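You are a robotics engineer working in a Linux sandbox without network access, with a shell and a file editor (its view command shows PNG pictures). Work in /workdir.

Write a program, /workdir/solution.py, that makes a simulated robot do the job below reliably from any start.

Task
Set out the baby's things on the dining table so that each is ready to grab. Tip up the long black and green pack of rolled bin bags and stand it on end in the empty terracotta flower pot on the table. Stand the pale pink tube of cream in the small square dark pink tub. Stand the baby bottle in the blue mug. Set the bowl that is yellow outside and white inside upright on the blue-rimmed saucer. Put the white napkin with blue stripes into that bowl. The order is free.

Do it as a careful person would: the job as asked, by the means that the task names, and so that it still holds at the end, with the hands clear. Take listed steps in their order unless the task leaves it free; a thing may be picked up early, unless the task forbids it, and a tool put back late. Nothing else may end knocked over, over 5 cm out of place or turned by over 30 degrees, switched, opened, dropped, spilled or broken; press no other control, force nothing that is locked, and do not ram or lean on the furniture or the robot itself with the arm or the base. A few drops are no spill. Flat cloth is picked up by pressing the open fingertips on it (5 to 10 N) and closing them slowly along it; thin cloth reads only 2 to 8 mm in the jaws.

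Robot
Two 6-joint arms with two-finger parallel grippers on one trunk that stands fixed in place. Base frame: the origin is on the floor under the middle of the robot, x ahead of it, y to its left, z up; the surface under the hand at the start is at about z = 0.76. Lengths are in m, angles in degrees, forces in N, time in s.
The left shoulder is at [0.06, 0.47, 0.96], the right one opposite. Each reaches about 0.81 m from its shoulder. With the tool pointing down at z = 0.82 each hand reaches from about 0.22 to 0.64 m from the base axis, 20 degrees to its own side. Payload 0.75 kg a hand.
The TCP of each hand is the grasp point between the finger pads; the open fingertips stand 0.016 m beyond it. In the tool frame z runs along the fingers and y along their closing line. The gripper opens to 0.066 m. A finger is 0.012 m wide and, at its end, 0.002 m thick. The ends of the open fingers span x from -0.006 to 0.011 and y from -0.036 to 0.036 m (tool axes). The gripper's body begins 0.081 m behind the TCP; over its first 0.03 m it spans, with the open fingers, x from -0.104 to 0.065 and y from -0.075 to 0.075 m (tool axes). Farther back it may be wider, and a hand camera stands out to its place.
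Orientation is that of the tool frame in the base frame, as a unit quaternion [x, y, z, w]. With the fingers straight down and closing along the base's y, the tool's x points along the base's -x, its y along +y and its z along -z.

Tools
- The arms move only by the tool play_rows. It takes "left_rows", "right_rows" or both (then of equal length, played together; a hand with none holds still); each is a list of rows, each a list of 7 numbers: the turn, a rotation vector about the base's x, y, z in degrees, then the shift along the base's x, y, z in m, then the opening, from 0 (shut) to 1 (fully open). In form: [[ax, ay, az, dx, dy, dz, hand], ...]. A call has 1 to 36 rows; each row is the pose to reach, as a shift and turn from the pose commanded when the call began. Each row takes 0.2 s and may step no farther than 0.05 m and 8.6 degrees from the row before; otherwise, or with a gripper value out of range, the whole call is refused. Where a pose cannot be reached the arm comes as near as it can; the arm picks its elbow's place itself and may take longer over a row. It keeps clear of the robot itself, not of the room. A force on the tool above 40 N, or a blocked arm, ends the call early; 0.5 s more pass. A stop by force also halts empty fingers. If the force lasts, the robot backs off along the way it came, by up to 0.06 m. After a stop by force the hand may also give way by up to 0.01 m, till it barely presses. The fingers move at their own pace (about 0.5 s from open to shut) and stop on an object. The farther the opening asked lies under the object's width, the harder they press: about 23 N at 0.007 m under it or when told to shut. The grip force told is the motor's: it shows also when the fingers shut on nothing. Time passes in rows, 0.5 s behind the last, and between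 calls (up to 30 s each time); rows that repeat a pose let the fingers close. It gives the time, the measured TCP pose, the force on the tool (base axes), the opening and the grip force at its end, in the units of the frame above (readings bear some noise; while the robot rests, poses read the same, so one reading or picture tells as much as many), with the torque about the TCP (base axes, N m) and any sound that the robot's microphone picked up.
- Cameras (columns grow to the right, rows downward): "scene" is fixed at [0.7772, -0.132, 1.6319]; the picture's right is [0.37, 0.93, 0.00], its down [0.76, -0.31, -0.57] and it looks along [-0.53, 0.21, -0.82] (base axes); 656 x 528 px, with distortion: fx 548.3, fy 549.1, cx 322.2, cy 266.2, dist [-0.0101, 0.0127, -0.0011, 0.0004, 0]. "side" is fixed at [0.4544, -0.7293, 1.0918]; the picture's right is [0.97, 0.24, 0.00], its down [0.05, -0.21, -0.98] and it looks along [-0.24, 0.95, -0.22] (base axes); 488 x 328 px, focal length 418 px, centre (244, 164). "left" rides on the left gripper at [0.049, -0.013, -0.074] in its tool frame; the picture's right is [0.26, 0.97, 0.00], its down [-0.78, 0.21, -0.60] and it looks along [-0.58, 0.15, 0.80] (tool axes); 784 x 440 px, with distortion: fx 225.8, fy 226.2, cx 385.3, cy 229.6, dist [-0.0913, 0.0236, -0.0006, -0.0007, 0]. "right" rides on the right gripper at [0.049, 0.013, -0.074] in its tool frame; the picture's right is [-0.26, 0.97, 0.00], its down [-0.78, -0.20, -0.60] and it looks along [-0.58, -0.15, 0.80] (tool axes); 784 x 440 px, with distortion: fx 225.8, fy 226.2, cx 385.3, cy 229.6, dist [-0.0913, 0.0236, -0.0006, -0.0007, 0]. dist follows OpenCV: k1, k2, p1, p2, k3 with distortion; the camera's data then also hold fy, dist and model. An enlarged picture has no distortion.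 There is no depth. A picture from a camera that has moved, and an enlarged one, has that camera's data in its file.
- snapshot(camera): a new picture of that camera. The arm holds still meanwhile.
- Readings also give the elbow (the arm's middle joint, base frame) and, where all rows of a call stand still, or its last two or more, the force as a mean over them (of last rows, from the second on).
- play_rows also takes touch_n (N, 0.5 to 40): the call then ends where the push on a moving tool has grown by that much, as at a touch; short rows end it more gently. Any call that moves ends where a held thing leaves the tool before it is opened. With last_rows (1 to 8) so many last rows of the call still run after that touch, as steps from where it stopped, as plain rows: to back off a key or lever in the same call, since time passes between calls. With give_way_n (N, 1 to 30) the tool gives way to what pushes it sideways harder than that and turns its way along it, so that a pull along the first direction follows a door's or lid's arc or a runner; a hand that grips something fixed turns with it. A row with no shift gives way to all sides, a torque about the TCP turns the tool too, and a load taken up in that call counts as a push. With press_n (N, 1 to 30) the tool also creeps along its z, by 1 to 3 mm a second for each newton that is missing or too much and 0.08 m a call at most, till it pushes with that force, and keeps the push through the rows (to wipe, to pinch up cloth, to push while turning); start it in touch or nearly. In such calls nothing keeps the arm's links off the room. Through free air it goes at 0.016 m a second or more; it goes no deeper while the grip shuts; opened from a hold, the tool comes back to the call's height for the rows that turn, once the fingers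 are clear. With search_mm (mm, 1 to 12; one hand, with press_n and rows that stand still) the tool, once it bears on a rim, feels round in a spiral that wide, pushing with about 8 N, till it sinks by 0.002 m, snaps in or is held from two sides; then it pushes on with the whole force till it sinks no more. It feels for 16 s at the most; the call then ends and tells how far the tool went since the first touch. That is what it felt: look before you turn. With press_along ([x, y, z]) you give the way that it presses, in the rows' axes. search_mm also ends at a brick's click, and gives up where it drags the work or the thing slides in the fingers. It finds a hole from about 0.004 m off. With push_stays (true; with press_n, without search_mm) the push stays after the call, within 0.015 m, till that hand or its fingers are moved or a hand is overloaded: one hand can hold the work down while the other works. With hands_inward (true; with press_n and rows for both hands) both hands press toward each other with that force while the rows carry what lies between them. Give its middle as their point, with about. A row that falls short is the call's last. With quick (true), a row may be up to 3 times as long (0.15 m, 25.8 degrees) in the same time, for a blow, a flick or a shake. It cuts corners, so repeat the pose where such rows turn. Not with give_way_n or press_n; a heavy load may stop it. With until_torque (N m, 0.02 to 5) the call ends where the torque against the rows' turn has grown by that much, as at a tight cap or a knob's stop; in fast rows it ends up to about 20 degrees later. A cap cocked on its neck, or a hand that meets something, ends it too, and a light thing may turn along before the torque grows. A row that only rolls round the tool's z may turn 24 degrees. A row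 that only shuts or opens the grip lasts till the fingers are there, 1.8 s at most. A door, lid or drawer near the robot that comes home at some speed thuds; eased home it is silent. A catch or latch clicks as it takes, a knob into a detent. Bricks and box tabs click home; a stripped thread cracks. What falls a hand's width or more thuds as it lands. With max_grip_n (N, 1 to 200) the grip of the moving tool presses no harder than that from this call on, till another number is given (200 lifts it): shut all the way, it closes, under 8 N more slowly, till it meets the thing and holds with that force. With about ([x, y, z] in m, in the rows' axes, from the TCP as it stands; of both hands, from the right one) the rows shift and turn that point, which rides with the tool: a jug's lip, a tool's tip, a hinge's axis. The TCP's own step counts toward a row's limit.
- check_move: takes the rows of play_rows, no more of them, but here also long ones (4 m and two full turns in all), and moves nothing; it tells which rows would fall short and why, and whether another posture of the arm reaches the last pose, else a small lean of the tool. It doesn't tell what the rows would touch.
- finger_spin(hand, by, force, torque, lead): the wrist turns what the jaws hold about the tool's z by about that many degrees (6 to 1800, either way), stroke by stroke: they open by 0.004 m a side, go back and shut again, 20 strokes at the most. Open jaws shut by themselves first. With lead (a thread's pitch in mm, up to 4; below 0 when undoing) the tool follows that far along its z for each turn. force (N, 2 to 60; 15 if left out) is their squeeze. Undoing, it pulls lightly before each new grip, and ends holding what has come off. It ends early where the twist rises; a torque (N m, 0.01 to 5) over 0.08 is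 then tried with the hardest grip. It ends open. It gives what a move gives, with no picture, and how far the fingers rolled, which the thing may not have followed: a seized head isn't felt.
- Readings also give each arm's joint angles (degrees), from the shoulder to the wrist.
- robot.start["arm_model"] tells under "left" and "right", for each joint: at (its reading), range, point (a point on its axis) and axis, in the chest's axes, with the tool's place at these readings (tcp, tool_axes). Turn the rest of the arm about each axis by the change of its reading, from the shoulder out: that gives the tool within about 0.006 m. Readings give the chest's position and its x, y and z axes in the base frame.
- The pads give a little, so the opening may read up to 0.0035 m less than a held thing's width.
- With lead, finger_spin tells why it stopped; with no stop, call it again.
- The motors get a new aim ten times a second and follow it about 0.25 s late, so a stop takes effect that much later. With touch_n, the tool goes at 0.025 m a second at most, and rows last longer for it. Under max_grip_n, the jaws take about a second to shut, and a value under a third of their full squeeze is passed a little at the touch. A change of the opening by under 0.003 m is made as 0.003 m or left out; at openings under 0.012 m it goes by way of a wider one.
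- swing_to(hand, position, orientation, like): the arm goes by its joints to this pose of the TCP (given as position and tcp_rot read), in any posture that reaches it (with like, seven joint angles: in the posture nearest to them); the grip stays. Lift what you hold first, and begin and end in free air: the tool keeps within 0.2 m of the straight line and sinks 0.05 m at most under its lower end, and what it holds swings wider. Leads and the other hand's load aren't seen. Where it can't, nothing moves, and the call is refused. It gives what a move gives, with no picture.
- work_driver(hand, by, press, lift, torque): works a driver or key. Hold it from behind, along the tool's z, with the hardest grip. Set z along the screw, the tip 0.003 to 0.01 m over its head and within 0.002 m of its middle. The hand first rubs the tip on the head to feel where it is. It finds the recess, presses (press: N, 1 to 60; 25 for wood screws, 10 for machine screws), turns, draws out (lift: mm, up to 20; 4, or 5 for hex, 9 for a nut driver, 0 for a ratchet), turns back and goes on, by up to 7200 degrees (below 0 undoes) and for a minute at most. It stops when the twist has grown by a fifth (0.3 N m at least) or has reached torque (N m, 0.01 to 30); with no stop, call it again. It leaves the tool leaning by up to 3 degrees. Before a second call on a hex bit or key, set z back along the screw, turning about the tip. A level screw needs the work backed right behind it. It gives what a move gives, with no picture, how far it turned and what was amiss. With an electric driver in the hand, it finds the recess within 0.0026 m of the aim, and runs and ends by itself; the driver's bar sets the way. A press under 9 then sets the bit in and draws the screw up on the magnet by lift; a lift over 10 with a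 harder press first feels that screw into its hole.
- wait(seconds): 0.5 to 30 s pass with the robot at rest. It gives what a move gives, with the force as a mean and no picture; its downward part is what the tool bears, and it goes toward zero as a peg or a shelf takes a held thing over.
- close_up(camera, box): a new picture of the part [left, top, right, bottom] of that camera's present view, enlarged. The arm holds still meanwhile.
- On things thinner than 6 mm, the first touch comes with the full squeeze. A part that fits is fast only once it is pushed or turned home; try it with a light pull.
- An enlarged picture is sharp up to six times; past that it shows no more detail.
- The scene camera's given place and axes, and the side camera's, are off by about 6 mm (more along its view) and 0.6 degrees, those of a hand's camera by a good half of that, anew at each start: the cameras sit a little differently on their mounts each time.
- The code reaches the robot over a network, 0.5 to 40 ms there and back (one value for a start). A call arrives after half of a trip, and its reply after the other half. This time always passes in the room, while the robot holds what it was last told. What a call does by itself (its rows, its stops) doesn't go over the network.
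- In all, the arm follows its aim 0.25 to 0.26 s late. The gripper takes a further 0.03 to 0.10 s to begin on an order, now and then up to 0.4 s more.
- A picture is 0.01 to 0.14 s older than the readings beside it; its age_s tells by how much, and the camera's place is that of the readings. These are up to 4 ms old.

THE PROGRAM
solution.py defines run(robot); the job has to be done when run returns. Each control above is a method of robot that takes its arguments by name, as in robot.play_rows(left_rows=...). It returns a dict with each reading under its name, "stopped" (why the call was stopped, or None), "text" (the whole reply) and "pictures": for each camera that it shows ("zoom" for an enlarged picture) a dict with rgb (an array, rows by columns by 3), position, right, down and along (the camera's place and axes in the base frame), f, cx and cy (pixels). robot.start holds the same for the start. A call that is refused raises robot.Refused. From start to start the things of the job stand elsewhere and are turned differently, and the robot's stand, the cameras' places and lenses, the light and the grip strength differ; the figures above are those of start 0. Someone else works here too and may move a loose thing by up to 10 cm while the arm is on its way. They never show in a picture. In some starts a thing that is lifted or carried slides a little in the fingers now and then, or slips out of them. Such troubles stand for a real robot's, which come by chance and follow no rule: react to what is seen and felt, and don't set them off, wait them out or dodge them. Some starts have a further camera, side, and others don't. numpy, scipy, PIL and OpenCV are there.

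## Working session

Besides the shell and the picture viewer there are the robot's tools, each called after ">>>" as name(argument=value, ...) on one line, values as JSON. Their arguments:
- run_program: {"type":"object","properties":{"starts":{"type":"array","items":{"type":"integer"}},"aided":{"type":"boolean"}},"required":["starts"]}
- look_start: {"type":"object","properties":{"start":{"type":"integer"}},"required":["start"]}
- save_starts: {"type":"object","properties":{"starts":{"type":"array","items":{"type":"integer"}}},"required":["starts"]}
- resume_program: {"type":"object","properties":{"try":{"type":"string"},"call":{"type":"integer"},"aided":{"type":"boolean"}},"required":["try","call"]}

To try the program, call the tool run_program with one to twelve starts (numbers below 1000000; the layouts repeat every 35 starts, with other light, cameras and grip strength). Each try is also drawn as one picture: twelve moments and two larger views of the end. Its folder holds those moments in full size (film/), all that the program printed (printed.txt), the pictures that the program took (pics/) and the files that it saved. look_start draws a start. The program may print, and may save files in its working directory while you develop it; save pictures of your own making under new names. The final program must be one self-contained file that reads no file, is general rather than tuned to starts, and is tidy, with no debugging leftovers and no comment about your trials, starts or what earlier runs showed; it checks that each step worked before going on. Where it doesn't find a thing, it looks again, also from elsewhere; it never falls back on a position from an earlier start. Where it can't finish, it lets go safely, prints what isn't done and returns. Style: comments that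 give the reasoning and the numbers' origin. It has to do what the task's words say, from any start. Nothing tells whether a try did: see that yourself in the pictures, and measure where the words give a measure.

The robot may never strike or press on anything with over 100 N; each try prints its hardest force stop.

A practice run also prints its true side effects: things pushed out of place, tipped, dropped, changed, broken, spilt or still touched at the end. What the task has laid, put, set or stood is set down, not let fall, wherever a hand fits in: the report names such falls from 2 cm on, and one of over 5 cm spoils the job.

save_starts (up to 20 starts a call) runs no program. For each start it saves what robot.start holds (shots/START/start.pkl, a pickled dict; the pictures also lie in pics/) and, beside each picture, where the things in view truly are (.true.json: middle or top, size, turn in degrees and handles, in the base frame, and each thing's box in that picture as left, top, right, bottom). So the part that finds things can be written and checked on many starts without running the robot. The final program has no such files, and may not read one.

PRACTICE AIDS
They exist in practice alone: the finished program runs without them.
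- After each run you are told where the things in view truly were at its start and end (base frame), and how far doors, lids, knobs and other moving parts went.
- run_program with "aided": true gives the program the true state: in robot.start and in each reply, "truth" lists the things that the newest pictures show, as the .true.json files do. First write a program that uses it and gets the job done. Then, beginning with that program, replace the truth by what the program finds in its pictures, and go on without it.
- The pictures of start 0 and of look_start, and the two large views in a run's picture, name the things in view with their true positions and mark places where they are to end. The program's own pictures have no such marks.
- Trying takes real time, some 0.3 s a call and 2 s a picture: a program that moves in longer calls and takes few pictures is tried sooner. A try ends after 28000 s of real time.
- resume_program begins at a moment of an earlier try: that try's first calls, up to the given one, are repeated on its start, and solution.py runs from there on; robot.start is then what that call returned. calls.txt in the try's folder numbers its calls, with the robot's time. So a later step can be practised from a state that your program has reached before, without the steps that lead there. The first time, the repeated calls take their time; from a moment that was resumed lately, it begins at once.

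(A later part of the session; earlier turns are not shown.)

```bash
cd /workdir && cat src/b_view.py
```

```text
# ----------------------------------------------------------------- pictures

# Colours as ranges of log(R/G), log(G/B) and log brightness, after the picture has been
# balanced so that the yellow tablecloth reads CLOTH. That takes out exposure and colour cast.
CLOTH = np.array([0.10, 0.32, 0.0])
COLOURS = {
    "crimson": [((0.7, 9), (-9, 0.05), (-9, 9))],
    "clay": [((0.40, 1.1), (0.22, 9), (-9, 0.3))],
    "white": [((-0.02, 0.14), (-0.02, 0.20), (-0.6, 9))],
    "china": [((-0.02, 0.16), (0.02, 0.23), (-1.5, 9))],
    "pink": [((0.14, 0.55), (-0.2, 0.10), (-0.8, 9))],
    "salmon": [((0.17, 0.6), (-0.02, 0.19), (-0.8, 9))],
    "green": [((-9, -0.15), (0.25, 9), (-9, 9))],
    "wrapper": [((-9, -0.1), (0.2, 9), (-9, 9)), ((-9, 0.2), (-0.3, 0.15), (-9, -0.8))],
    "black": [((-9, 0.25), (-0.3, 0.2), (-9, -0.75))],
    "blue": [((-9, -0.15), (-9, -0.45), (-9, 9))],
}
SOFT = np.array([0.05, 0.06, 0.3])      # over this much beyond its range a colour fades out


def sample(image, uv):
    flat = uv.reshape(len(uv), -1, 2).astype(np.float32)
    return cv2.remap(image, flat, None, cv2.INTER_LINEAR).reshape(uv.shape[:-1] + image.shape[2:])


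class Body:
    """Something whose pose is estimated: a thing or a camera. It may ride on a carrier (a hand, a pot)."""

    def __init__(self, pose, name=None):
        self.name, self.carrier, self.place = name, None, pose

    @property
    def pose(self):
        return self.carrier.pose * self.place if self.carrier else self.place

    def hand_to(self, carrier):
        self.carrier, self.place = carrier, carrier.pose.inv() * self.pose if carrier else self.pose

    def basis(self):
        """Turn and shift, in base axes, for each of the six numbers that correct the pose."""
        return np.kron(np.eye(2), self.pose.R)

    def correct(self, step):
        self.place = self.place * Pose(step[3:], rotation(step[:3]))

    def spread(self, degrees, mm):
        """Covariance of those six numbers, for a doubt about and along the base's axes."""
        sigma = np.r_[np.radians(degrees) * np.ones(3), np.ones(3) * mm / 1000]
        return self.basis().T @ np.diag(sigma ** 2) @ self.basis()

    def sliding(self, mm):
        """The same for a thing that rests on the table: it can only slide and turn."""
        return self.spread(np.array([0.02, 0.02, mm if self.name in SYMMETRY else 0.02]), np.array([mm, mm, 0.05]))


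class Doubt:
    """Joint covariance of the poses of some bodies."""

    def __init__(self, spreads):
        self.columns, self.matrix = {}, np.zeros((0, 0))
        for body, spread in spreads.items():
            self.reset(body, spread)

    def reset(self, body, spread):
        if body not in self.columns:
            self.columns[body] = slice(len(self.matrix), len(self.matrix) + 6)
            self.matrix = np.pad(self.matrix, (0, 6))
        self.matrix[self.columns[body]] = self.matrix[:, self.columns[body]] = 0
        self.widen(body, spread)

    def widen(self, body, spread):
        self.matrix[self.columns[body], self.columns[body]] += spread


def camera_pose(picture):
    axes = np.array([picture["right"], picture["down"], picture["along"]], float).T
    return Pose(picture["position"], Rotation.from_matrix(axes).as_matrix())


class View:
    """One picture, taken by a camera that sits at `mount` on `body`."""

    def __init__(self, picture, body, mount=Pose()):
        self.body, self.mount = body, mount
        self.f = np.array([picture["f"], picture.get("fy", picture["f"])])
        self.centre = np.array([picture["cx"], picture["cy"]])
        self.dist = np.array(picture.get("dist", np.zeros(5)))
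        self.rgb = cv2.GaussianBlur(picture["rgb"].astype(np.float32), (0, 0), 0.7)
        self.light = cv2.GaussianBlur(picture["rgb"].astype(np.float32) ** 2, (0, 0), 0.7)
        self.free = np.pad(np.ones(np.array(self.rgb.shape[:2]) - 6, np.float32), 3)
        self.maps = {}
        r, g, b = np.log(self.rgb + 12).transpose(2, 0, 1)     # 12: keeps the grain of dark pixels small
        self.tone = np.dstack([r - g, g - b, (r + g + b) / 3])
        self.tone += (CLOTH - self.cloth_tone()).astype(np.float32)

    @property
    def pose(self):
        return self.body.pose * self.mount

    def cloth_tone(self):
        grid = np.stack(np.meshgrid(np.arange(0.25, 0.75, 0.01), np.arange(-0.2, 0.42, 0.01), TABLE), -1)
        tones = sample(self.tone, self.project(grid.reshape(-1, 3)))
        yellow = (abs(tones[:, 0] - 0.1) < 0.16) & (abs(tones[:, 1] - 0.37) < 0.2) & (tones[:, 2] > 4.2)
        return np.median(tones[yellow], 0) if yellow.sum() > 30 else CLOTH + [0, 0, 5.1]

    def pixels(self, local):
        """Pixels of points in the camera's frame; points behind it land far outside the picture."""
        x, y = (np.clip(local[..., i] / np.maximum(local[..., 2], 1e-3), -4, 4) for i in (0, 1))
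        k1, k2, p1, p2, k3 = self.dist
        r2 = x * x + y * y
        k = 1 + r2 * (k1 + r2 * (k2 + r2 * k3))
        k += 2 * (p1 * y + p2 * x)
        return np.stack([(x * k + p2 * r2) * self.f[0] + self.centre[0], (y * k + p1 * r2) * self.f[1] + self.centre[1]], -1)

    def project(self, points):
        return self.pixels(self.pose.local(points))

    def like(self, colour):
        """How much each pixel looks like the colour, 0 to 1. For "line": how blue and dark it is."""
        if colour not in self.maps:
            if colour == "line":
                self.maps[colour] = self.tone @ np.float32([-1, -1, -0.7])
            else:
                fits = []
                for ranges in np.array(COLOURS[colour], np.float32):
                    beyond = np.maximum(ranges[:, 0] - self.tone, self.tone - ranges[:, 1]) / SOFT
                    fits.append(np.clip(1 - np.maximum.reduce(list(beyond.transpose(2, 0, 1))), 0, 1))
                self.maps[colour] = np.max(fits, 0).astype(np.float32)
        return self.maps[colour]

    def outline(self, points, count):
        """Points along the outline of a convex set: in space, in pixels, and their outward normals."""
        pose = self.pose
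        nearness = 1 / np.linalg.norm(points - pose.p, axis=1, keepdims=True)
        rays = (points - pose.p) * nearness
        # The hull is taken as seen straight on, so that it is right also for things beside the camera.
        ahead = unit(rays.mean(0))
        across = unit(np.array([ahead[1], -ahead[0], 0]) + 1e-6)
        flat = rays @ np.c_[across, np.cross(ahead, across)] / np.maximum(rays @ ahead, 0.02)[:, None]
        loop = cv2.convexHull(flat.astype(np.float32), returnPoints=False)[:, 0]
        corners = np.c_[rays, nearness][np.r_[loop, loop[0]]]
        run = np.r_[0, np.cumsum(np.linalg.norm(np.diff(corners[:, :3], axis=0), axis=1))]
        at = ((np.arange(count) + 0.5) / count + np.array([[0], [0.002], [-0.002]])) * run[-1]
        mixed = np.stack([np.interp(at, run, column) for column in corners.T], -1)
        on = pose.p + mixed[..., :3] / mixed[..., 3:]
        uv = self.pixels(pose.local(on))
        along = (uv[1] - uv[2]) / (np.linalg.norm(uv[1] - uv[2], axis=1, keepdims=True) + 1e-9)
        return on[0], uv[0], along[:, ::-1] * [1, -1]

    def cover(self, points, margin):
        """Mark what lies behind a piece of the robot as not seen."""
        depth = self.pose.local(points)[:, 2]
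        if depth.max() > 0.02:
            forward = np.maximum(0.005 - depth, 0)[:, None] * self.pose.R[:, 2]
            polygon = np.clip(self.outline(points + forward, 300)[1], -3000, 3000).astype(np.int32)
            cv2.fillPoly(self.free, [polygon], 0)
            cv2.polylines(self.free, [polygon], True, 0, 2 * margin)

    def contrast(self, colour, uv, normal, gap):
        """How well the pixels `gap` to either side of the points fit an outline of the colour, 0 to 1."""
        image = self.like(colour)
        inside, outside = sample(image, uv - gap * normal), sample(image, uv + gap * normal)
        if colour == "line":        # the blue lines stand out by 0.1 to 0.5, by distance
            return np.clip((sample(image, uv) - np.maximum(inside, outside)) / 0.12, 0, 1)
        return np.clip(inside - outside, 0, 1)


class Trace:
    """The stretches of one part's outline that nothing hides in a view."""

    def __init__(self, view, thing, part, things):
        self.view, self.thing, self.colour = view, thing, part.colour
        eye = view.pose.p
        size = part.radius * view.f[0] / np.linalg.norm(thing.pose.apply(part.middle) - eye)
        count = int(np.clip(1.2 * size, 24, 80))
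        points, uv, normal = view.outline(thing.pose.apply(part.points), count)
        depth = view.pose.local(points)[:, 2]
        seen = (sample(view.free, uv) > 0.99) & (depth > 0.02)
        sight = (eye - points) / np.linalg.norm(eye - points, axis=1, keepdims=True)
        for other in things if seen.any() else ():
            for piece in SHAPES[other.name]:
                if piece is part or piece.planes is None:
                    continue
                if np.linalg.norm(np.cross(other.pose.apply(piece.middle) - points, sight), axis=1).min() > piece.radius + 0.003:
                    continue
                if other is not thing:
                    start, grown = points + 0.004 * sight, 0.002
                elif piece.colour == part.colour:       # no edge shows in front of the same colour either
                    start, grown = points - 0.2 * sight, -0.0005
                else:
                    start, grown = points + 0.004 * sight, -0.0005
                seen &= ~piece.blocks(other.pose.local(start), other.pose.local(eye), grown)
        self.points, self.uv, self.normal = points[seen], uv[seen], normal[seen]
        self.weight = min(1.0, 30 / count)          # neighbouring points share their errors
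        self.scale = view.f[0] / np.maximum(depth[seen], 0.05) / 1000           # pixels per mm
        self.gap = np.maximum(1.8, 2.2 * self.scale * (self.colour == "line"))[:, None, None]

    def match(self, reach):
        """For each point: pixels along its normal to the best edge within reach, and how good that is."""
        steps = np.arange(-reach - 1, reach + 1.1, 0.5)
        normal = self.normal[:, None]
        uv = self.uv[:, None] + steps[:, None] * normal
        fits = self.view.contrast(self.colour, uv, normal, self.gap) * sample(self.view.free, uv)
        if self.colour == "line":
            blue = self.view.like("line")
            peak = 2 * sample(blue, uv) - sample(blue, uv - self.gap * normal) - sample(blue, uv + self.gap * normal)
        else:
            peak = np.linalg.norm(sample(self.view.light, uv + 0.7 * normal) - sample(self.view.light, uv - 0.7 * normal), axis=2)
        # The colour says which edge it is, the steepest change says exactly where it lies.
        top = np.zeros(peak.shape, bool)
        top[:, 1:-1] = (peak[:, 1:-1] >= peak[:, 2:]) & (peak[:, 1:-1] > peak[:, :-2])
        fits = cv2.dilate(fits, np.ones((1, 3))) * top
        best = (fits * np.maximum(peak, 0) ** 0.3 * np.exp(-0.5 * (steps / (1.2 * reach)) ** 2)).argmax(1)
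        rows, best = np.arange(len(best)), np.clip(best, 1, len(steps) - 2)
        a, b, c = (peak[rows, best + k] for k in (-1, 0, 1))
        fine = np.clip((c - a) / np.maximum(2 * b - a - c, 1e-6) / 4, -0.25, 0.25)
        return steps[best] + fine, fits[rows, best]


def traces(views, wanted, things):
    found = [Trace(view, thing, part, things) for view in views for thing in wanted
             for part in SHAPES[thing.name] if part.colour]
    return [trace for trace in found if len(trace.points) > 2]


def support(views, thing, things):
    """Share of the thing's expected outline that the pictures show, and on how many points that rests."""
    hits = total = 0.0
    for trace in traces(views, [thing], things):
        offset, fits = trace.match(3)
        hits += trace.weight * (np.minimum(1.5 * fits, 1) * (abs(offset) < 1.3 + 0.8 * trace.scale)).sum()
        total += trace.weight * len(fits)
    return hits / max(total, 1), total


def fit(views, wanted, things, doubt, reaches, guesses=None):
    """Correct the bodies in `doubt` until the outlines of the `wanted` things lie on the edges in the pictures.

    Robust least squares, a round for each of the `reaches` (mm), with the doubt as its prior;
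    the doubt shrinks by what the pictures tell."""
    prior = normal = np.linalg.inv(doubt.matrix)
    moved = np.zeros(len(prior))
    for body, step in (guesses or {}).items():
        body.correct(step)
        moved[doubt.columns[body]] = step
    for reach in reaches:
        rows, offsets, weights, widths = [], [], [], []
        for trace in traces(views, wanted, things):
            pixels = max(3, round(reach * max(np.median(trace.scale), 0.5)))
            offset, fits = trace.match(pixels)
            slope = ((trace.view.project(trace.points + 1e-4 * np.eye(3)[:, None]) - trace.uv) * trace.normal).sum(2).T / 1e-4
            row = np.zeros((len(offset), len(prior)))
            for body, sign in ((trace.thing, 1), (trace.thing.carrier, 1), (trace.view.body, -1)):
                if body in doubt.columns:
                    lever = trace.points - body.pose.p
                    row[:, doubt.columns[body]] += sign * np.c_[np.cross(lever, slope), slope] @ body.basis()
            sigma = np.hypot(0.7, 0.7 * trace.scale)        # grain of the picture, and 0.7 mm of the shapes
            rows.append(row)
            offsets.append(offset)
            weights.append(fits * trace.weight / sigma ** 2)
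            widths.append(np.maximum(sigma, pixels / 4))
        if not rows:
            break
        J, offset, weight, width = (np.concatenate(v) for v in (rows, offsets, weights, widths))
        step = np.zeros(len(prior))
        for widen in (3, 2, 1.5, 1, 1, 1):
            w = weight / (1 + ((offset - J @ step) / (widen * 1.5 * width)) ** 2) ** 2
            normal = J.T @ (w[:, None] * J) + prior
            step = np.linalg.solve(normal, J.T @ (w * offset) - prior @ moved)
        moved += step
        for body, column in doubt.columns.items():
            body.correct(step[column])
    doubt.matrix = np.linalg.inv(normal)


def search(name, views, others, lying=False, near=None):
    """Look for a thing all over the table, or within 0.15 m of `near`. Returns its pose and merit."""
    cell, tile = 0.005, 0.06
    within = np.arange(-tile / 2, tile / 2 - 1e-9, cell)
    offsets = np.c_[tuple(grid(within, within, [0.0]))]
    parts = [part for part in SHAPES[name] if part.colour]
    key = [part for part in parts if part.colour != "line"][-1]
    yaws = np.arange(0, 360, 12) if lying else np.arange(0, SYMMETRY.get(name, 1), 20)
    # Outlines are only tried on the tiles where most of the views show the thing's own colour.
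    tiles = np.c_[tuple(grid(np.arange(0.23, 0.76, tile), np.arange(-0.27, 0.6, tile)))]
    if near is not None:
        tiles = tiles[np.linalg.norm(tiles - near[:2], axis=1) < 0.15]
    height = TABLE + (LYING[name][1] if lying else key.middle[2])
    spots = np.c_[tiles, np.full(len(tiles), height)][:, None] + 1.5 * offsets
    shown = sum(sample(view.like(key.colour), view.project(spots)) for view in views)
    promise = np.sort(shown, axis=1)[:, -6:].mean(1)
    peaks = []
    for x, y in tiles[np.argsort(-promise)[:min((promise > 0.5).sum(), 360 // len(yaws))]]:
        poses = resting(name, lying, x, y, yaws)
        scores = np.zeros((len(yaws), len(offsets)))
        for view in views:
            gap = 1.5 + cell * view.f[0] / np.linalg.norm((x, y, height) - view.pose.p)
            for part in parts:
                points, _, normal = map(np.array, zip(*(view.outline(each, 20) for each in poses.apply(part.points))))
                uv = view.project(points[:, None] + offsets[:, None])
                scores += (view.contrast(part.colour, uv, normal[:, None], gap) * sample(view.free, uv)).sum(2)
        yaw, offset = np.unravel_index(scores.argmax(), scores.shape)
        peaks.append((scores.max(), poses[yaw].shifted(offsets[offset])))
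    best = [pose for _, pose in sorted(peaks, key=lambda peak: -peak[0])[:4]]
    return best_of(name, best, views, others, lambda thing: thing.sliding(15))


def merit(views, thing, things):
    """The support, marked down where little of the thing can be seen."""
    share, total = support(views, thing, things)
    return share * total / (total + 10)


def best_of(name, poses, views, others, spread):
    """Fit the thing from each of the poses; returns the best pose and its merit."""
    best = (None, 0.0)
    for pose in poses:
        thing = Body(pose, name)
        fit(views, [thing], others + [thing], Doubt({thing: spread(thing)}), (12, 7, 4))
        best = max(best, (thing.pose, merit(views, thing, others + [thing])), key=lambda pair: pair[1])
    return best


def aim(view, things):
    """First guess for a camera that is far off: the correction that turns it, by up to 9 degrees
    about each axis, so that the outlines fit best."""
    found, pose = traces([view], things, things), view.body.pose
    best = np.zeros(3)
    for degrees, gap in ((np.arange(-9, 9.1, 1.5), 5), (np.arange(-1.5, 1.6, 0.5), 2.5)):
        turns = best + np.radians(np.stack(np.meshgrid(degrees, degrees, degrees[::2]), -1).reshape(-1, 3)) @ pose.R.T
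        score = -0.05 * (np.degrees(turns) ** 2).sum(1)
        for trace in found:
            uv = view.project(Pose(pose.p, rotation(-turns)).apply(trace.points - pose.p))
            score += trace.weight * (view.contrast(trace.colour, uv, trace.normal, gap) * sample(view.free, uv)).sum(1)
        best = turns[score.argmax()]
    return np.linalg.solve(view.body.basis(), np.r_[best, 0, 0, 0])
```

```bash
cd /workdir && cat src/c_arm.py src/d_plan.py
```

```text
# --------------------------------------------------------------------- arms

# The arm as robot.start["arm_model"] describes it: waist, shoulder, elbow and a three-axis wrist.
SHOULDER = {"left": np.array([0.06, 0.47, 0.96]), "right": np.array([0.06, -0.47, 0.96])}
TO_ELBOW, TO_WRIST, TO_TCP = np.array([0.06, 0, 0.3]), 0.3, 0.2
STRETCH = 0.592                 # wrist from shoulder; the arm is straight at 0.606
# Joint ranges in degrees, less a margin; the wrist also stays bent, away from its singular posture.
LIMITS = np.radians([(-100, 100), (-60, 64), (25, 165), (-150, 150), (14, 118), (-165, 165)]).T
# A joint starts to move only once its command leads it by this much (measured, in degrees).
FRICTION = np.radians([0.2, 0.9, 0.6, 0.1, 0.35, 0.2]) * 0.8
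DOWN = np.diag([-1.0, 1.0, -1.0])       # fingers straight down, closing along y


class Trouble(Exception):
    """A step did not work out; the thing in hand is taken up again from a new look."""


def links(q, side):
    """Frames of the upper arm, the forearm and the tool for joint angles (..., 6)."""
    a = np.moveaxis(np.degrees(q), -1, 0)
    upper = Pose(SHOULDER[side], turn("z", a[0]) @ turn("y", a[1]))
    fore = upper * Pose(TO_ELBOW, turn("y", a[2])) * Pose(R=turn("z", a[3]))
    return upper, fore, fore * Pose(TO_WRIST * UP, turn("y", a[4]) @ turn("z", a[5])) * Pose(TO_TCP * UP)


def joints(pose, side):
    """Joint angles for a tool pose, elbow up. Beyond its reach the arm comes out straight."""
    x, y, z = np.moveaxis(pose.backed(TO_TCP).p - SHOULDER[side], -1, 0)
    upper, crook = np.linalg.norm(TO_ELBOW), np.arctan2(TO_ELBOW[0], TO_ELBOW[2])
    bend = np.arccos(np.clip((x * x + y * y + z * z - upper ** 2 - TO_WRIST ** 2) / (2 * upper * TO_WRIST), -1, 1))
    waist, elbow = np.arctan2(y, x), bend + crook
    shoulder = np.arctan2(np.hypot(x, y), z) - np.arctan2(TO_WRIST * np.sin(bend), upper + TO_WRIST * np.cos(bend)) - crook
    M = turn("y", -np.degrees(shoulder + elbow)) @ turn("z", -np.degrees(waist)) @ pose.R
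    return np.stack([waist, shoulder, elbow, np.arctan2(M[..., 1, 2], M[..., 0, 2]),
                     np.arccos(np.clip(M[..., 2, 2], -1, 1)), np.arctan2(M[..., 2, 1], -M[..., 2, 0])], -1)


def joint_margin(q):
    return np.minimum(q - LIMITS[0], LIMITS[1] - q).min(-1)


def straight(start, end, count=8):
    return start.stepped(np.linspace(0, 1, count)[:, None] * start.step_to(end))


def apart(a, b):
    """Distance between two poses; a turn counts as it shows 0.1 m from the origin."""
    step = a.step_to(b)
    return np.hypot(0.1 * np.linalg.norm(step[:3]), np.linalg.norm(step[3:]))


class Arm(Body):
    """One arm. The hand truly lies up to 6 degrees from where it is read; that is carried as an
    offset on each joint, which the pictures of the hand's camera keep correcting."""

    def __init__(self, robot, side):
        super().__init__(None, side)
        self.robot, self.offset, self.lead = robot, np.zeros(6), np.zeros(6)
        self.opening, self.travelled = 1.0, np.zeros(6)
        self.read(robot.start)
        self.mount = self.pose.inv() * camera_pose(robot.start["pictures"][side])

    def read(self, reply):
        turned = Rotation.from_quat(reply[self.name + "_tcp_rot"]).as_matrix()
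        self.q = joints(Pose(reply[self.name + "_position"], turned), self.name)
        self.width = reply[self.name + "_gripper_width"]
        self.correct(0)

    def correct(self, step):
        self.offset = self.offset + step
        self.place = links(self.q + self.offset, self.name)[2]

    def basis(self):
        return self.pose.step_to(links(self.q + self.offset + 1e-5 * np.eye(6), self.name)[2]).T / 1e-5

    def pieces(self):
        """The arm as convex point sets in the base frame."""
        upper, fore, tool = links(self.q + self.offset, self.name)
        return [upper.apply(UPPER_ARM), fore.apply(FOREARM)] + [tool.apply(p) for p in fingers(self.width) + HAND_BODY]

    def play(self, steps, openings, **options):
        rows = np.c_[np.degrees(steps[:, :3]), steps[:, 3:], np.ones(len(steps)) * openings]
        reply = self.robot.play_rows(**{self.name + "_rows": rows.tolist()}, **options)
        before = self.q
        self.read(reply)
        self.travelled += abs(self.q - before)
        self.opening = rows[-1, 6]
        if reply["stopped"] or any("short" in key for key in reply):
            self.lead = np.zeros(6)
            raise Trouble(reply["stopped"] or "the %s arm fell short" % self.name)
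        return reply

    def follow(self, path, pace):
        """Move along an array of true tool poses, by about `pace` metres a row."""
        way = joints(path, self.name) - self.offset
        way[0] = self.q
        steps = path[:-1].step_to(path[1:])
        turns = np.maximum(np.linalg.norm(steps[:, :3], axis=1), abs(np.diff(way, axis=0)).max(1))
        run = np.r_[0, np.cumsum(np.maximum(np.linalg.norm(steps[:, 3:], axis=1) / pace, turns / np.radians(5)) + 1e-6)]
        # One more row at each end for a soft start and stop.
        count = int(np.ceil(run[-1])) + 2
        advance = np.cumsum(np.minimum(np.minimum(np.arange(count), np.arange(count)[::-1]) + 0.5, 1.5))
        wanted = np.stack([np.interp(advance / advance[-1] * run[-1], run, angles) for angles in way.T], 1)
        for part in np.array_split(wanted, -(-count // 36)):
            # Each joint's command leads it in the way it is to go, so that friction leaves no lag.
            start, last, commands = links(self.q + self.lead, self.name)[2], self.q, []
            for q in part:
                self.lead = self.lead + np.clip(np.clip(self.lead + 5 * (q - last), -FRICTION, FRICTION) - self.lead,
                                                -FRICTION, FRICTION)
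                commands.append(q + self.lead)
                last = q
            self.play(start.step_to(links(np.array(commands), self.name)[2]), self.opening)

    def miss(self, pose):
        return apart(self.pose, pose)

    def go(self, pose, pace=0.012, tries=1):
        """Straight move; with more tries, it is repeated until the readings agree to 1.5 mm."""
        for _ in range(tries):
            self.follow(straight(self.pose, pose), pace)
            if self.miss(pose) < 0.0015:
                break

    def set_width(self, width, rows=3, **options):
        openings = np.linspace(self.opening, width / WIDEST, rows + 1)[1:]
        return self.play(np.zeros((rows + 2, 6)), np.r_[openings, openings[-1], openings[-1]], **options)


# ----------------------------------------------------------------- planning

# Room to keep free beyond the shapes above: the mug's handle, whichever way it points, and the bottle's neck.
KEEP_OFF = {"mug": [Part(rings((50, 18), (70, 38), (70, 60), (52, 77), n=16))], "bottle": [Part(rings((27, 80), (24, 120), n=16))]}
BODY_SKIN = np.vstack([skin(points, 0.02) for points in HAND_BODY])
FOREARM_SKIN = skin(FOREARM, 0.025)
SKINS = {name: np.vstack([skin(part.points, 0.015) for part in parts if part.planes is not None])
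         for name, parts in SHAPES.items()}


def hand_skin(width):
    return np.vstack([BODY_SKIN] + [skin(points, 0.012) for points in fingers(width)])


def unease(clearance):
    """Cost of passing this near to something; places are known to some 3 mm."""
    return 20 * np.exp(-np.maximum(clearance, -0.005) / 0.008) + 100 * (clearance < 0.002)


class Room:
    """Distance to the nearest obstacle, up to FAR, on a grid over the table."""
    CELL, FAR = 0.004, 0.044
    LOW, SIZE = np.array([0.0, -0.4, 0.75]), np.array([190, 270, 70])

    def __init__(self, things):
        axes = [(low + self.CELL * np.arange(n)).astype(np.float32) for low, n in zip(self.LOW, self.SIZE)]
        x, _, z = np.meshgrid(*axes, indexing="ij", sparse=True)
        edge = BASE_PLATE.max(0)
        plate = np.hypot(np.maximum(x - edge[0], 0), np.maximum(z - edge[2], 0))
        # The table's height is known exactly, so a third of the usual distance will do there.
        self.grid = np.minimum(np.minimum(plate, 3 * (z - TABLE)), self.FAR) * np.ones(self.SIZE, np.float32)
        for thing in things:
            for part in SHAPES[thing.name] + KEEP_OFF.get(thing.name, []):
                if part.planes is not None:
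                    corners = thing.pose.apply(part.points)
                    region = tuple(map(slice, self.cell(corners.min(0) - self.FAR), self.cell(corners.max(0) + self.FAR)))
                    points = np.stack(np.meshgrid(*(a[r] for a, r in zip(axes, region)), indexing="ij"), -1)
                    self.grid[region] = np.minimum(self.grid[region], part.distance(thing.pose.local(points)))

    def cell(self, points):
        return np.clip(((points - self.LOW) / self.CELL + 0.5).astype(int), 0, self.SIZE - 1)

    def clearance(self, poses, points):
        return self.grid[tuple(np.moveaxis(self.cell(poses.apply(points)), -1, 0))].min(-1)

    def cost(self, side, poses, points):
        """Cost of each of an array of tool poses: infinite out of reach, high near obstacles and joint limits."""
        q = joints(poses, side)
        margin = joint_margin(q)
        cost = np.full(len(q), np.inf)
        for some in np.array_split(np.flatnonzero(margin > 0), 1 + len(q) // 500):
            clear = np.minimum(self.clearance(poses[some], points), self.clearance(links(q[some], side)[1], FOREARM_SKIN))
            cost[some] = unease(clear) + 2 * np.exp(-margin[some] / np.radians(6))
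        return cost


def grips(name):
    """Ways to hold a thing, as tool poses in its frame, with the cost of each and the opening to come with."""
    tilts = np.arange(-90, 91, 7.5)
    if name == "bowl":      # the wall 9 mm under the rim, where it leans out by 16 degrees
        around, tilt, roll = grid(np.arange(0, 360, 10), tilts[abs(tilts) < 55], [0, 180])
        wall = Pose(R=turn("z", around)) * Pose((0, 0.061, 0.056), turn("x", -16))
        return wall * Pose(R=turn("y", tilt) @ DOWN @ turn("z", roll)), (tilt / 25) ** 2, np.full(len(tilt), 0.036)
    if name == "tube":      # near the top; across its thickness there is twice the play
        around, tilt, height = grid(np.arange(0, 360, 90), tilts, [0.092])
        cost, width = 2.0 * (around % 180 > 0), np.where(around % 180 > 0, WIDEST, 0.056)
    elif name == "bottle":  # by the collar
        around, tilt, height = grid(np.arange(0, 360, 15), tilts, [0.124])
        cost, width = 0.0, np.full(len(tilt), WIDEST)
    else:                   # on the full roll, above the pot's rim; nearer the middle it hangs less heavily
        around, tilt, height = grid(np.arange(0, 360, 7.5), tilts, [0.132, 0.142, 0.152])
        cost, width = 40 * (height - 0.132) + (np.sin(np.radians(around)) / 0.3) ** 2, np.full(len(tilt), WIDEST)
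    poses = Pose(height[:, None] * UP, turn("z", around) @ turn("y", tilt) @ DOWN)
    own = np.min([part.distance(poses.apply(BODY_SKIN)).min(-1) for part in SHAPES[name][:2]], 0)
    return poses, cost + unease(own) + (tilt / 50) ** 2, width


# For each thing: where it goes, the height of its foot there, and its grip force in N.
JOBS = {"tube": ("tub", 0.004, 12), "bottle": ("mug", 0.005, 20), "pack": ("pot", 0.007, 23), "bowl": ("saucer", 0.010, 23)}
OTHER_END = Pose(HEIGHT["pack"] * UP, turn("x", 180))      # the pack stands on either end
STAND_OFF = 0.06        # the hand comes and leaves along its fingers by this much
LIFT = 0.03
YAWS = np.arange(0, 360, 10)


def hover_height(name):
    """Height above its seat at which the thing's foot clears the rim by 20 mm."""
    return HEIGHT[JOBS[name][0]] - JOBS[name][1] + 0.02


def seat(name, holder, yaw):
    return holder.pose * Pose(JOBS[name][1] * UP, turn("z", yaw))


def placing_cost(room, side, name, tools, points):
    cost = np.max([room.cost(side, tools.backed(by), points) for by in (0, STAND_OFF / 2, STAND_OFF)], 0)
    return cost + room.cost(side, tools.shifted(hover_height(name) * UP), points)


class Plan:
    """One way to move a thing: the arm, the grip and the opening."""

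    def __init__(self, cost, side, grip, width):
        self.cost, self.side, self.grip, self.width = cost, side, grip, width


def plan_move(thing, holder, others, failed=()):
    """The cheapest way to take the thing and to set it into its holder; grips like the `failed` cost more."""
    name, room, best = thing.name, Room(others), Plan(np.inf, None, None, None)
    holds, own_cost, widths = grips(name)
    for side in SHOULDER:
        for end in [Pose()] + [OTHER_END] * (name == "pack"):
            for width in np.unique(widths):
                points, these = hand_skin(width), np.flatnonzero(widths == width)
                these = these[own_cost[these] < 20]
                tools = thing.pose * end * holds[these]
                cost = own_cost[these] + np.max([room.cost(side, tools.backed(by), points)
                                                 for by in (0, STAND_OFF / 2, STAND_OFF)], 0)
                cost += room.cost(side, tools.shifted(LIFT * UP), points)
                for plan in failed:
                    if plan.side == side:
                        cost += 5 * (abs((end * holds[these]).R - plan.grip.R).max((1, 2)) < 0.2)
                few = np.argsort(cost)[:80]
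                few, yaw = grid(few[cost[few] < best.cost], YAWS)
                if not len(few):
                    continue
                placed = seat(name, holder, yaw) * holds[these[few]]
                swing = abs(joints(placed, side) - joints(tools[few], side)).max(1)
                total = cost[few] + placing_cost(room, side, name, placed, points) + 0.5 * swing
                k = total.argmin()
                if total[k] < best.cost:
                    best = Plan(total[k], side, end * holds[these[few[k]]], width)
    return best


def within_reach(poses, side):
    """The poses, drawn level toward the shoulder as far as the arm's length asks."""
    wrist = poses.backed(TO_TCP).p - SHOULDER[side]
    allowed = np.sqrt(np.maximum(STRETCH ** 2 - wrist[..., 2:] ** 2, 1e-4))
    return poses.shifted(wrist * [1, 1, 0] * np.minimum(allowed / np.linalg.norm(wrist[..., :2], axis=-1, keepdims=True) - 1, 0))


def plan_route(side, start, end, room, points):
    """A path up, across and down: the lowest and shortest that keeps the points (tool frame) clear.

    The hand turns as it would with all joints running evenly, so no joint meets its limit on the way."""
    s = np.linspace(0, 1, 30)[:, None]
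    turned = links(joints(start, side) * (1 - s) + joints(end, side) * s, side)[2].R
    aside = np.sin(np.pi * s) * unit(np.cross(UP, end.p - start.p))
    best = (np.inf, None)
    for bulge in (0, 0.05, -0.05, 0.1, -0.1, 0.15, -0.15):
        level = Pose(start.p * (1 - s) + end.p * s + bulge * aside, turned)
        lowest = level.apply(points)[..., 2:].min(1)
        for floor in TABLE + np.arange(0.025, 0.26, 0.02):
            across = within_reach(level.shifted(np.maximum(floor - lowest, 0) * UP), side)
            path = stack([*straight(start, across[0])[:-1], *across, *straight(across[-1], end)[1:]])
            lengths = np.linalg.norm(np.diff(path.p, axis=0), axis=1)
            cost = np.minimum(room.cost(side, path, points), 1000)[1:]
            jump = abs(np.diff(joints(path, side), axis=0)).max()
            total = (cost * (lengths + 0.002)).sum() / 0.05 + 8 * lengths.sum() + 1000 * (jump > 0.6)
            best = min(best, (total, path), key=lambda pair: pair[0])
    return best
```

```bash
cd /workdir && cat src/e_world.py src/f_job.py dev/debug.py dev/P.py dev/s1.py dev/p1.py
```

```text
# ------------------------------------------------------------ what is where

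# Things in the order in which they are sought: those of a colour of their own first.
PLAIN, OTHERS = ["pot", "tub", "tissue box", "tube", "bottle", "mug"], ["saucer", "bowl", "pack"]
FOUND = 0.33        # merit from which a thing counts as seen; wrong places stay under 0.3


class World:
    """The poses of all things, cameras and hands, kept up to date from pictures."""

    def __init__(self, robot):
        self.robot, self.things = robot, {}
        pictures = robot.start["pictures"]
        self.arms = {side: Arm(robot, side) for side in SHOULDER}
        self.cameras = [Body(camera_pose(pictures[name]), name) for name in ("scene", "side") if name in pictures]
        # The task sheet's figures for the cameras; for the joints, what adds up to its 2 to 6 degrees.
        self.doubt = Doubt({camera: np.diag(np.r_[np.radians([0.6] * 3), 0.005, 0.005, 0.01] ** 2) for camera in self.cameras})
        for arm in self.arms.values():
            self.doubt.reset(arm, np.diag(np.radians([1.5, 2, 2.5, 3, 3.5, 2.5]) ** 2))
            self.seat_camera(arm, pictures[arm.name])
        views = [self.view(body, pictures[body.name]) for body in self.cameras + list(self.arms.values())]
        for name in PLAIN:
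            self.seek(name, views[:1])
        for count in range(2, len(views) + 1):      # each further camera is lined up on what is known so far
            newest = views[count - 1]
            fit(views[:count], self.all(), self.all(), self.doubt, (20, 12, 6), {newest.body: aim(newest, self.all())})
        self.review(views)

    def all(self, *but):
        return [thing for name, thing in self.things.items() if name not in but]

    @staticmethod
    def seat_camera(arm, picture):
        """Find how the hand's camera truly sits, from the fingertips in its picture."""
        view, tips = View(picture, Body(arm.pose), arm.mount), Body(arm.pose, "fingers")
        fit([view], [tips], [tips], Doubt({tips: tips.spread(0.35, 3.5)}), (5, 3, 2, 1))
        arm.mount = tips.pose.inv() * view.pose

    def view(self, body, picture=None):
        picture = picture or self.robot.snapshot(camera=body.name)["pictures"][body.name]
        view = View(picture, body, body.mount if isinstance(body, Arm) else Pose())
        for arm in self.arms.values():
            for points in map(arm.pose.apply, fingers(arm.width)) if arm is body else arm.pieces():
                view.cover(points, 7 if arm is body else 3)
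        return view

    def look(self, arm):
        """Correct all poses from new pictures of the fixed cameras and of this hand's."""
        for each in self.arms.values():     # the joints' offsets change a little with the posture
            self.doubt.widen(each, np.diag((np.radians(0.1) + 0.015 * np.minimum(each.travelled, 0.7)) ** 2))
            each.travelled = np.zeros(6)
        for thing in self.all():
            self.doubt.widen(thing, thing.spread(3, 3) if thing.carrier is arm else thing.sliding(0.7))
        views = [self.view(body) for body in self.cameras + [arm]]
        fit(views, self.all(), self.all(), self.doubt, (22, 14, 8, 4, 2))
        self.review(views)
        return views

    def review(self, views):
        """Seek anew what is still missing, or does not show where it should."""
        changed = False
        for name in PLAIN + OTHERS:
            thing = self.things.get(name)
            if thing is None:
                changed |= self.seek(name, views)
            elif not thing.carrier:
                share, total = support(views, thing, self.all())
                changed |= share < 0.5 and total > 8 and self.seek(name, views)
        if changed:
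            fit(views, self.all(), self.all(), self.doubt, (10, 5, 2))

    def seek(self, name, views):
        """Search the table for a thing, and take it to be there if that fits better than its old place."""
        others = self.all(name)
        needed = max(FOUND, merit(views, self.things[name], self.all()) + 0.1 if name in self.things else 0)
        pose, score = search(name, views, others, lying=name == "pack")
        if score < 0.5 and name in ("tube", "bottle") and name in self.things:      # it may have fallen over
            pose, score = max((pose, score), search(name, views, others, lying=True), key=lambda pair: pair[1])
        if score < needed:
            return False
        thing = self.things.setdefault(name, Body(pose, name))
        thing.carrier, thing.place = None, pose
        self.doubt.reset(thing, thing.sliding(25))
        return True


# ------------------------------------------------------------------ the job

# An idle hand waits over the base plate, out of the other arm's way and of the cameras' view of the table.
REST = {side: Pose((0.17, 0.24 * sign, 1.06), turn("z", -45 * sign) @ DOWN) for side, sign in (("left", 1), ("right", -1))}
GRIP_WIDTH = {"tube": (0.015, 0.05), "bottle": (0.04, 0.058), "pack": (0.035, 0.06), "bowl": (0.0012, 0.02)}


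def held_by(world, arm):
    return [thing for thing in world.all() if thing.carrier is arm]


def travel(world, arm, goal):
    """Take the hand, and what it holds, to a pose along a clear route."""
    load = held_by(world, arm)
    room = Room([thing for thing in world.all() if thing not in load])
    points = np.vstack([hand_skin(arm.width if load else max(arm.width, arm.opening * WIDEST))]
                       + [thing.place.apply(SKINS[thing.name]) for thing in load])
    cost, path = plan_route(arm.name, arm.pose, goal, room, points)
    arm.follow(path, 0.02 if load else 0.03)


def rest(world, arm):
    if arm.miss(REST[arm.name]) > 0.05:
        travel(world, arm, REST[arm.name])


def pick_up(world, name, failed):
    thing, holder = world.things[name], world.things[JOBS[name][0]]
    for _ in range(4):
        plan = plan_move(thing, holder, world.all(name), failed)
        if plan.side is None:
            raise Trouble("no way to take the %s is in reach" % name)
        arm, grasp = world.arms[plan.side], thing.pose * plan.grip
        for other in world.arms.values():
            if other is not arm:
                rest(world, other)
        arm.opening = plan.width / WIDEST
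        travel(world, arm, grasp.backed(STAND_OFF))
        for distance in (STAND_OFF / 2, 0, None):
            world.look(arm)
            if apart(grasp, thing.pose * plan.grip) > 0.015:
                break
            if distance is None:
                break
            arm.go((thing.pose * plan.grip).backed(distance), tries=2)
        else:
            continue
        if distance is None:
            break
        arm.go(grasp.backed(STAND_OFF))
    else:
        raise Trouble("the %s keeps moving" % name)
    failed.append(plan)
    if arm.miss(thing.pose * plan.grip) > 0.003:
        arm.go(thing.pose * plan.grip, tries=2)
    arm.set_width(0, max_grip_n=JOBS[name][2])
    low, high = GRIP_WIDTH[name]
    if not low < arm.width < high:
        raise Trouble("the fingers missed the %s" % name)
    thing.hand_to(arm)
    world.doubt.reset(thing, thing.spread(3, 3))
    arm.go(arm.pose.shifted(LIFT * UP))
    world.look(arm)
    return arm, plan


def set_down(world, name, arm, plan):
    thing, holder = world.things[name], world.things[JOBS[name][0]]
    end = OTHER_END if name == "pack" and thing.place.inv().p[2] < HEIGHT[name] / 2 else Pose()

    def goal(yaw):
        return seat(name, holder, yaw) * end * thing.place.inv()

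    room = Room(world.all(name))
    cost = placing_cost(room, arm.name, name, goal(YAWS), hand_skin(plan.width))
    yaw = YAWS[np.argmin(cost + 0.5 * abs(joints(goal(YAWS), arm.name) - arm.q).max(1))]
    travel(world, arm, goal(yaw).shifted(hover_height(name) * UP))
    for _ in range(3):
        world.look(arm)
        target = goal(yaw).shifted((hover_height(name) - 0.01) * UP)
        near = arm.miss(goal(yaw).shifted((arm.pose.p - goal(yaw).p)[2] * UP)) < 0.004
        if near:
            break
        arm.go(target, tries=2)
    if name != "bowl":
        arm.go(goal(yaw).shifted(0.025 * UP))
        world.look(arm)
    arm.go(goal(yaw).shifted(-0.002 * UP), 0.006)
    world.look(arm)
    arm.set_width(plan.width)
    thing.hand_to(holder)
    arm.go(arm.pose.backed(STAND_OFF))
    world.doubt.reset(thing, thing.spread(5, 5))
    world.look(arm)


def run(robot):
    world = World(robot)
    for name in JOBS:
        try:
            set_down(world, name, *pick_up(world, name, []))
        except Trouble as trouble:
            print(trouble)
            return
    for arm in world.arms.values():
        rest(world, arm)


# ======================= development wrapper (not part of the final program)
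import pickle as _pk, traceback as _tb, time as _time
np.set_printoptions(precision=1, suppress=True, linewidth=200)
_NAMES={'roll of bin bags':'pack','flower pot':'pot','hand cream tube':'tube','sponge caddy':'tub','baby bottle':'bottle','tea mug':'mug','breakfast bowl':'bowl','saucer':'saucer','tissue box':'tissue box','napkin':'napkin'}
_L=open('log.txt','w',buffering=1); _D={'truth':{}, 'n':0, 't':0, 'moves':[], 'looks':0, 'calls':0}
def _log(*a): print('%5.1f #%d'%(_D['t'],_D['calls']),*a,file=_L)
class _Spy:
    def __init__(s,r): s.r=r; s.start=r.start; s.Refused=r.Refused; s._t(r.start)
    def _t(s,o):
        _D['t']=o.get('t',_D['t'])
        for t in o.get('truth',[]) or []:
            if t['name'] in _NAMES: _D['truth'][_NAMES[t['name']]]=dict(t,n=_D['looks'])
    def __getattr__(s,k):
        f=getattr(s.r,k)
        def g(**kw):
            _D['calls']+=1; t0=_time.time(); o=f(**kw); s._t(o); _D.setdefault('real',{}).setdefault(k+kw.get('camera',''),[]).append(_time.time()-t0)
            if k=='play_rows' and (o['stopped'] or any('short' in x for x in o) or 'sound' in o['text'].lower() or 'press_n' in kw): _log('REPLY',o['text'].replace('\n',' | ')[:(900 if 'press_n' in kw else 330)])
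            return o
        return g
def _mid(t): return t.pose.apply(np.array([0,0,HEIGHT[t.name]/2]))
def _draw(view,things):
    im=np.clip(view.rgb[...,::-1]*(0.6+0.4*view.free[...,None]),0,255).astype(np.uint8).copy()
    for t in traces([view],things,things):
        off,fits=t.match(3)
        for u,o,f,sc in zip(t.uv,off,fits,t.scale):
            cv2.circle(im,tuple((u*16).astype(int).tolist()),16,(0,255,0) if f>.3 and abs(o)<1.3+.8*sc else (0,0,255),-1,cv2.LINE_AA,4)
    return im
_look=World.look
def _look2(self,arm,*a,**k):
    _D['looks']+=1; before=arm.pose; st={n:(t.pose,t.carrier and t.carrier.name) for n,t in self.things.items()}
    views=_look(self,arm,*a,**k)
    s=before.step_to(arm.pose); txt=''
    ref=[]
    for n,t in self.things.items():
        T=_D['truth'].get(n)
        if T and 'centre' in T and T['n']==_D['looks']:
            c=np.array(T['centre'],float)
            if n=='mug': c[:2]-=.0143*np.array([np.cos(np.radians(T['yaw'])),np.sin(np.radians(T['yaw']))])
            ref.append((n,_mid(t)-c,T))
    m=np.median([r[1] for r in ref],0)*[1,1,0] if ref else 0
    for n,e,T in ref:
        t=self.things[n]
        if t.carrier or np.linalg.norm((e-m)[:2])>.003: txt+=' | %s%s err %s tilt %.0f/%s z %.3f'%(n,'*' if t.carrier else '',(e-m)*1000,np.degrees(np.arccos(min(1,abs(t.pose.R[2,2])))),T.get('tilt'),T['centre'][2])
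    for n,t in self.things.items():
        if t.carrier: txt+=' sup %s %.2f/%d'%((n,)+support(views,t,self.all()))
    _log('look',_D['looks'],arm.name,'hand by',np.degrees(s[:3]),s[3:]*1000,'shift',np.round(m*1000,0),txt)
    ims=[_draw(v,self.all()) for v in views]; H=max(i.shape[0] for i in ims)
    cv2.imwrite('look%03d.jpg'%_D['looks'],np.hstack([np.pad(i,((0,H-i.shape[0]),(0,0),(0,0))) for i in ims]),[1,80])
    return views
World.look=_look2
_seek=World.seek
def _seek2(self,name,views):
    old=self.things.get(name); old=old and _mid(old); r=_seek(self,name,views)
    if old is not None or not r: _log('seek',name,r,old is not None and (old*1000,_mid(self.things[name])*1000))
    return r
World.seek=_seek2
_follow=Arm.follow
def _follow2(self,path,pace,*a,**k):
    q0,l0=self.q.copy(),self.lead.copy()
    try: return _follow(self,path,pace,*a,**k)
    finally:
        s=path[-1].step_to(self.pose); want=joints(path[-1],self.name)-self.offset
        _D['moves'].append((self.name,q0,l0,want,self.lead.copy(),self.q.copy(),self.width))
        _log('  move',self.name,'to',path[-1].p*1000,'tilt %.0f'%np.degrees(np.arccos(-path[-1].R[2,2].clip(-1,1))),'len %.0f'%(1000*np.linalg.norm(np.diff(path.p,axis=0),axis=1).sum()),'top %.0f'%(1000*path.p[:,2].max()),'err',np.degrees(s[:3]),s[3:]*1000,'w %.1f'%(self.width*1000))
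Arm.follow=_follow2
_sw=Arm.set_width
def _sw2(self,width,*a,**k):
    p=self.pose; r=_sw(self,width,*a,**k); _log('  width %.0f -> %.1f'%(width*1000,self.width*1000),'force',r[self.name+'_grasp_force'],'hand moved',(self.pose.p-p.p)*1000); return r
Arm.set_width=_sw2
_pm=plan_move
def plan_move(thing,*a,**k):
    p=_pm(thing,*a,**k); _log('PLAN',thing.name,p.side,'cost %.1f'%p.cost,p.side and ((thing.pose*p.grip).R[:,2]*100,p.grip.p*1000,p.width)); return p
_pr=plan_route
def plan_route(*a,**k):
    r=_pr(*a,**k)
    if r[0]>15: _log('  route cost %.1f'%r[0])
    return r
_run=run
def run(robot):
    t0=_time.time()
    try: _run(_Spy(robot))
    except Exception: _log(_tb.format_exc()); print(_tb.format_exc()[-600:])
    _pk.dump(_D,open('dbg.pkl','wb')); _log('END real %.0f s'%(_time.time()-t0),{k:(len(v),round(sum(v))) for k,v in _D.get('real',{}).items()})
import glob
for _f in sorted(glob.glob('/workdir/src/[a-z]_*.py')): exec(compile(open(_f).read(),_f,'exec'))
import pickle,json,time
np.set_printoptions(precision=2,suppress=True,linewidth=200)
NAMES={'roll of bin bags':'pack','flower pot':'pot','hand cream tube':'tube','sponge caddy':'tub','baby bottle':'bottle','tea mug':'mug','breakfast bowl':'bowl','saucer':'saucer','tissue box':'tissue box'}
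def truth_things(T):
    out={}
    for t in T:
        if t['name'] in NAMES and 'centre' in t:
            n=NAMES[t['name']]; x,y=t['centre'][:2]
            if n=='mug': x-=.0143*np.cos(np.radians(t['yaw'])); y-=.0143*np.sin(np.radians(t['yaw']))
            out[n]=Body(resting(n,n=='pack',x,y,t['yaw']+90*(n=='tissue box')),n)
    return out
def start_truth(i):
    T={}
    for c in('left','right','side','scene'): T.update(truth_things(json.load(open(f'shots/{i}/pics/000_{c}.true.json'))['things']))
    return T
def mid(t): return t.pose.apply(np.array([0,0,HEIGHT[t.name]/2]))
def draw(view,things,k=1,match=True):
    im=cv2.resize(np.clip(view.rgb[...,::-1]*(0.5+0.5*view.free[...,None]),0,255).astype(np.uint8),None,fx=k,fy=k,interpolation=cv2.INTER_CUBIC)
    for t in traces([view],things,things):
        off,fits=t.match(3)
        for u,o,f,sc in zip(t.uv,off,fits,t.scale):
            cv2.circle(im,tuple((((u+.5)*k-.5)*16).astype(int).tolist()),16,(0,255,0) if f>.3 and abs(o)<1.3+.8*sc else (0,0,255),-1,cv2.LINE_AA,4)
    return im
import sys; sys.path.insert(0,'dev')
from P import *; from sheet import sheet
class R: pass
noside='noside' in sys.argv
for i in ([int(a) for a in sys.argv[1:] if a.isdigit()] or range(40)):
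    r=R(); r.start=pickle.load(open(f'shots/{i}/start.pkl','rb')); T=start_truth(i)
    if noside: del r.start['pictures']['side']
    t0=time.time(); w=World(r); dt=time.time()-t0
    views=[w.view(b,r.start['pictures'][b.name]) for b in w.cameras+list(w.arms.values())]
    s='%2d'%i
    E=[mid(t)-mid(T[n]) for n,t in w.things.items() if n in T]; m=np.median(E,0)
    for n in PLAIN+OTHERS:
        if n not in w.things: s+=' %s  MISSING '%n[:4]; continue
        e=1000*np.linalg.norm(mid(w.things[n])-mid(T[n])-m) if n in T else -1
        s+=' %s %3d %.2f%s'%(n[:4],e,merit(views,w.things[n],w.all()),'!' if e>8 else ' ')
    print(s,'shift',(m[:2]*1000).round(),'%.1fs'%dt)
    if 'draw' in sys.argv: sheet([draw(v,w.all()) for v in views],2,'view/s1.png')
import sys; sys.path.insert(0,'dev')
from P import *
def tl(R): return np.degrees(np.arccos(-R[2,2]))
for i in range(35):
    T=start_truth(i); s='%2d'%i; t0=time.time()
    for n in sys.argv[1].split(','):
        h=T[JOBS[n][0]]; p=plan_move(T[n],h,[t for t in T.values() if t is not T[n]])
        if p.side: 
            tool=T[n].pose*p.grip
            s+=' | %s %s %5.1f tilt %2d w%d'%(n,p.side[0],p.cost,tl(tool.R),p.width*1000)
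            if n=='pack': s+=' roll %d h %d'%(np.degrees(np.arcsin(tool.R[2,1])),p.grip.p[2]*1000)
        else: s+=' | %s NONE'%n
        T[n].place=seat(n,h,0)
    print(s,'%.1fs'%(time.time()-t0))
```

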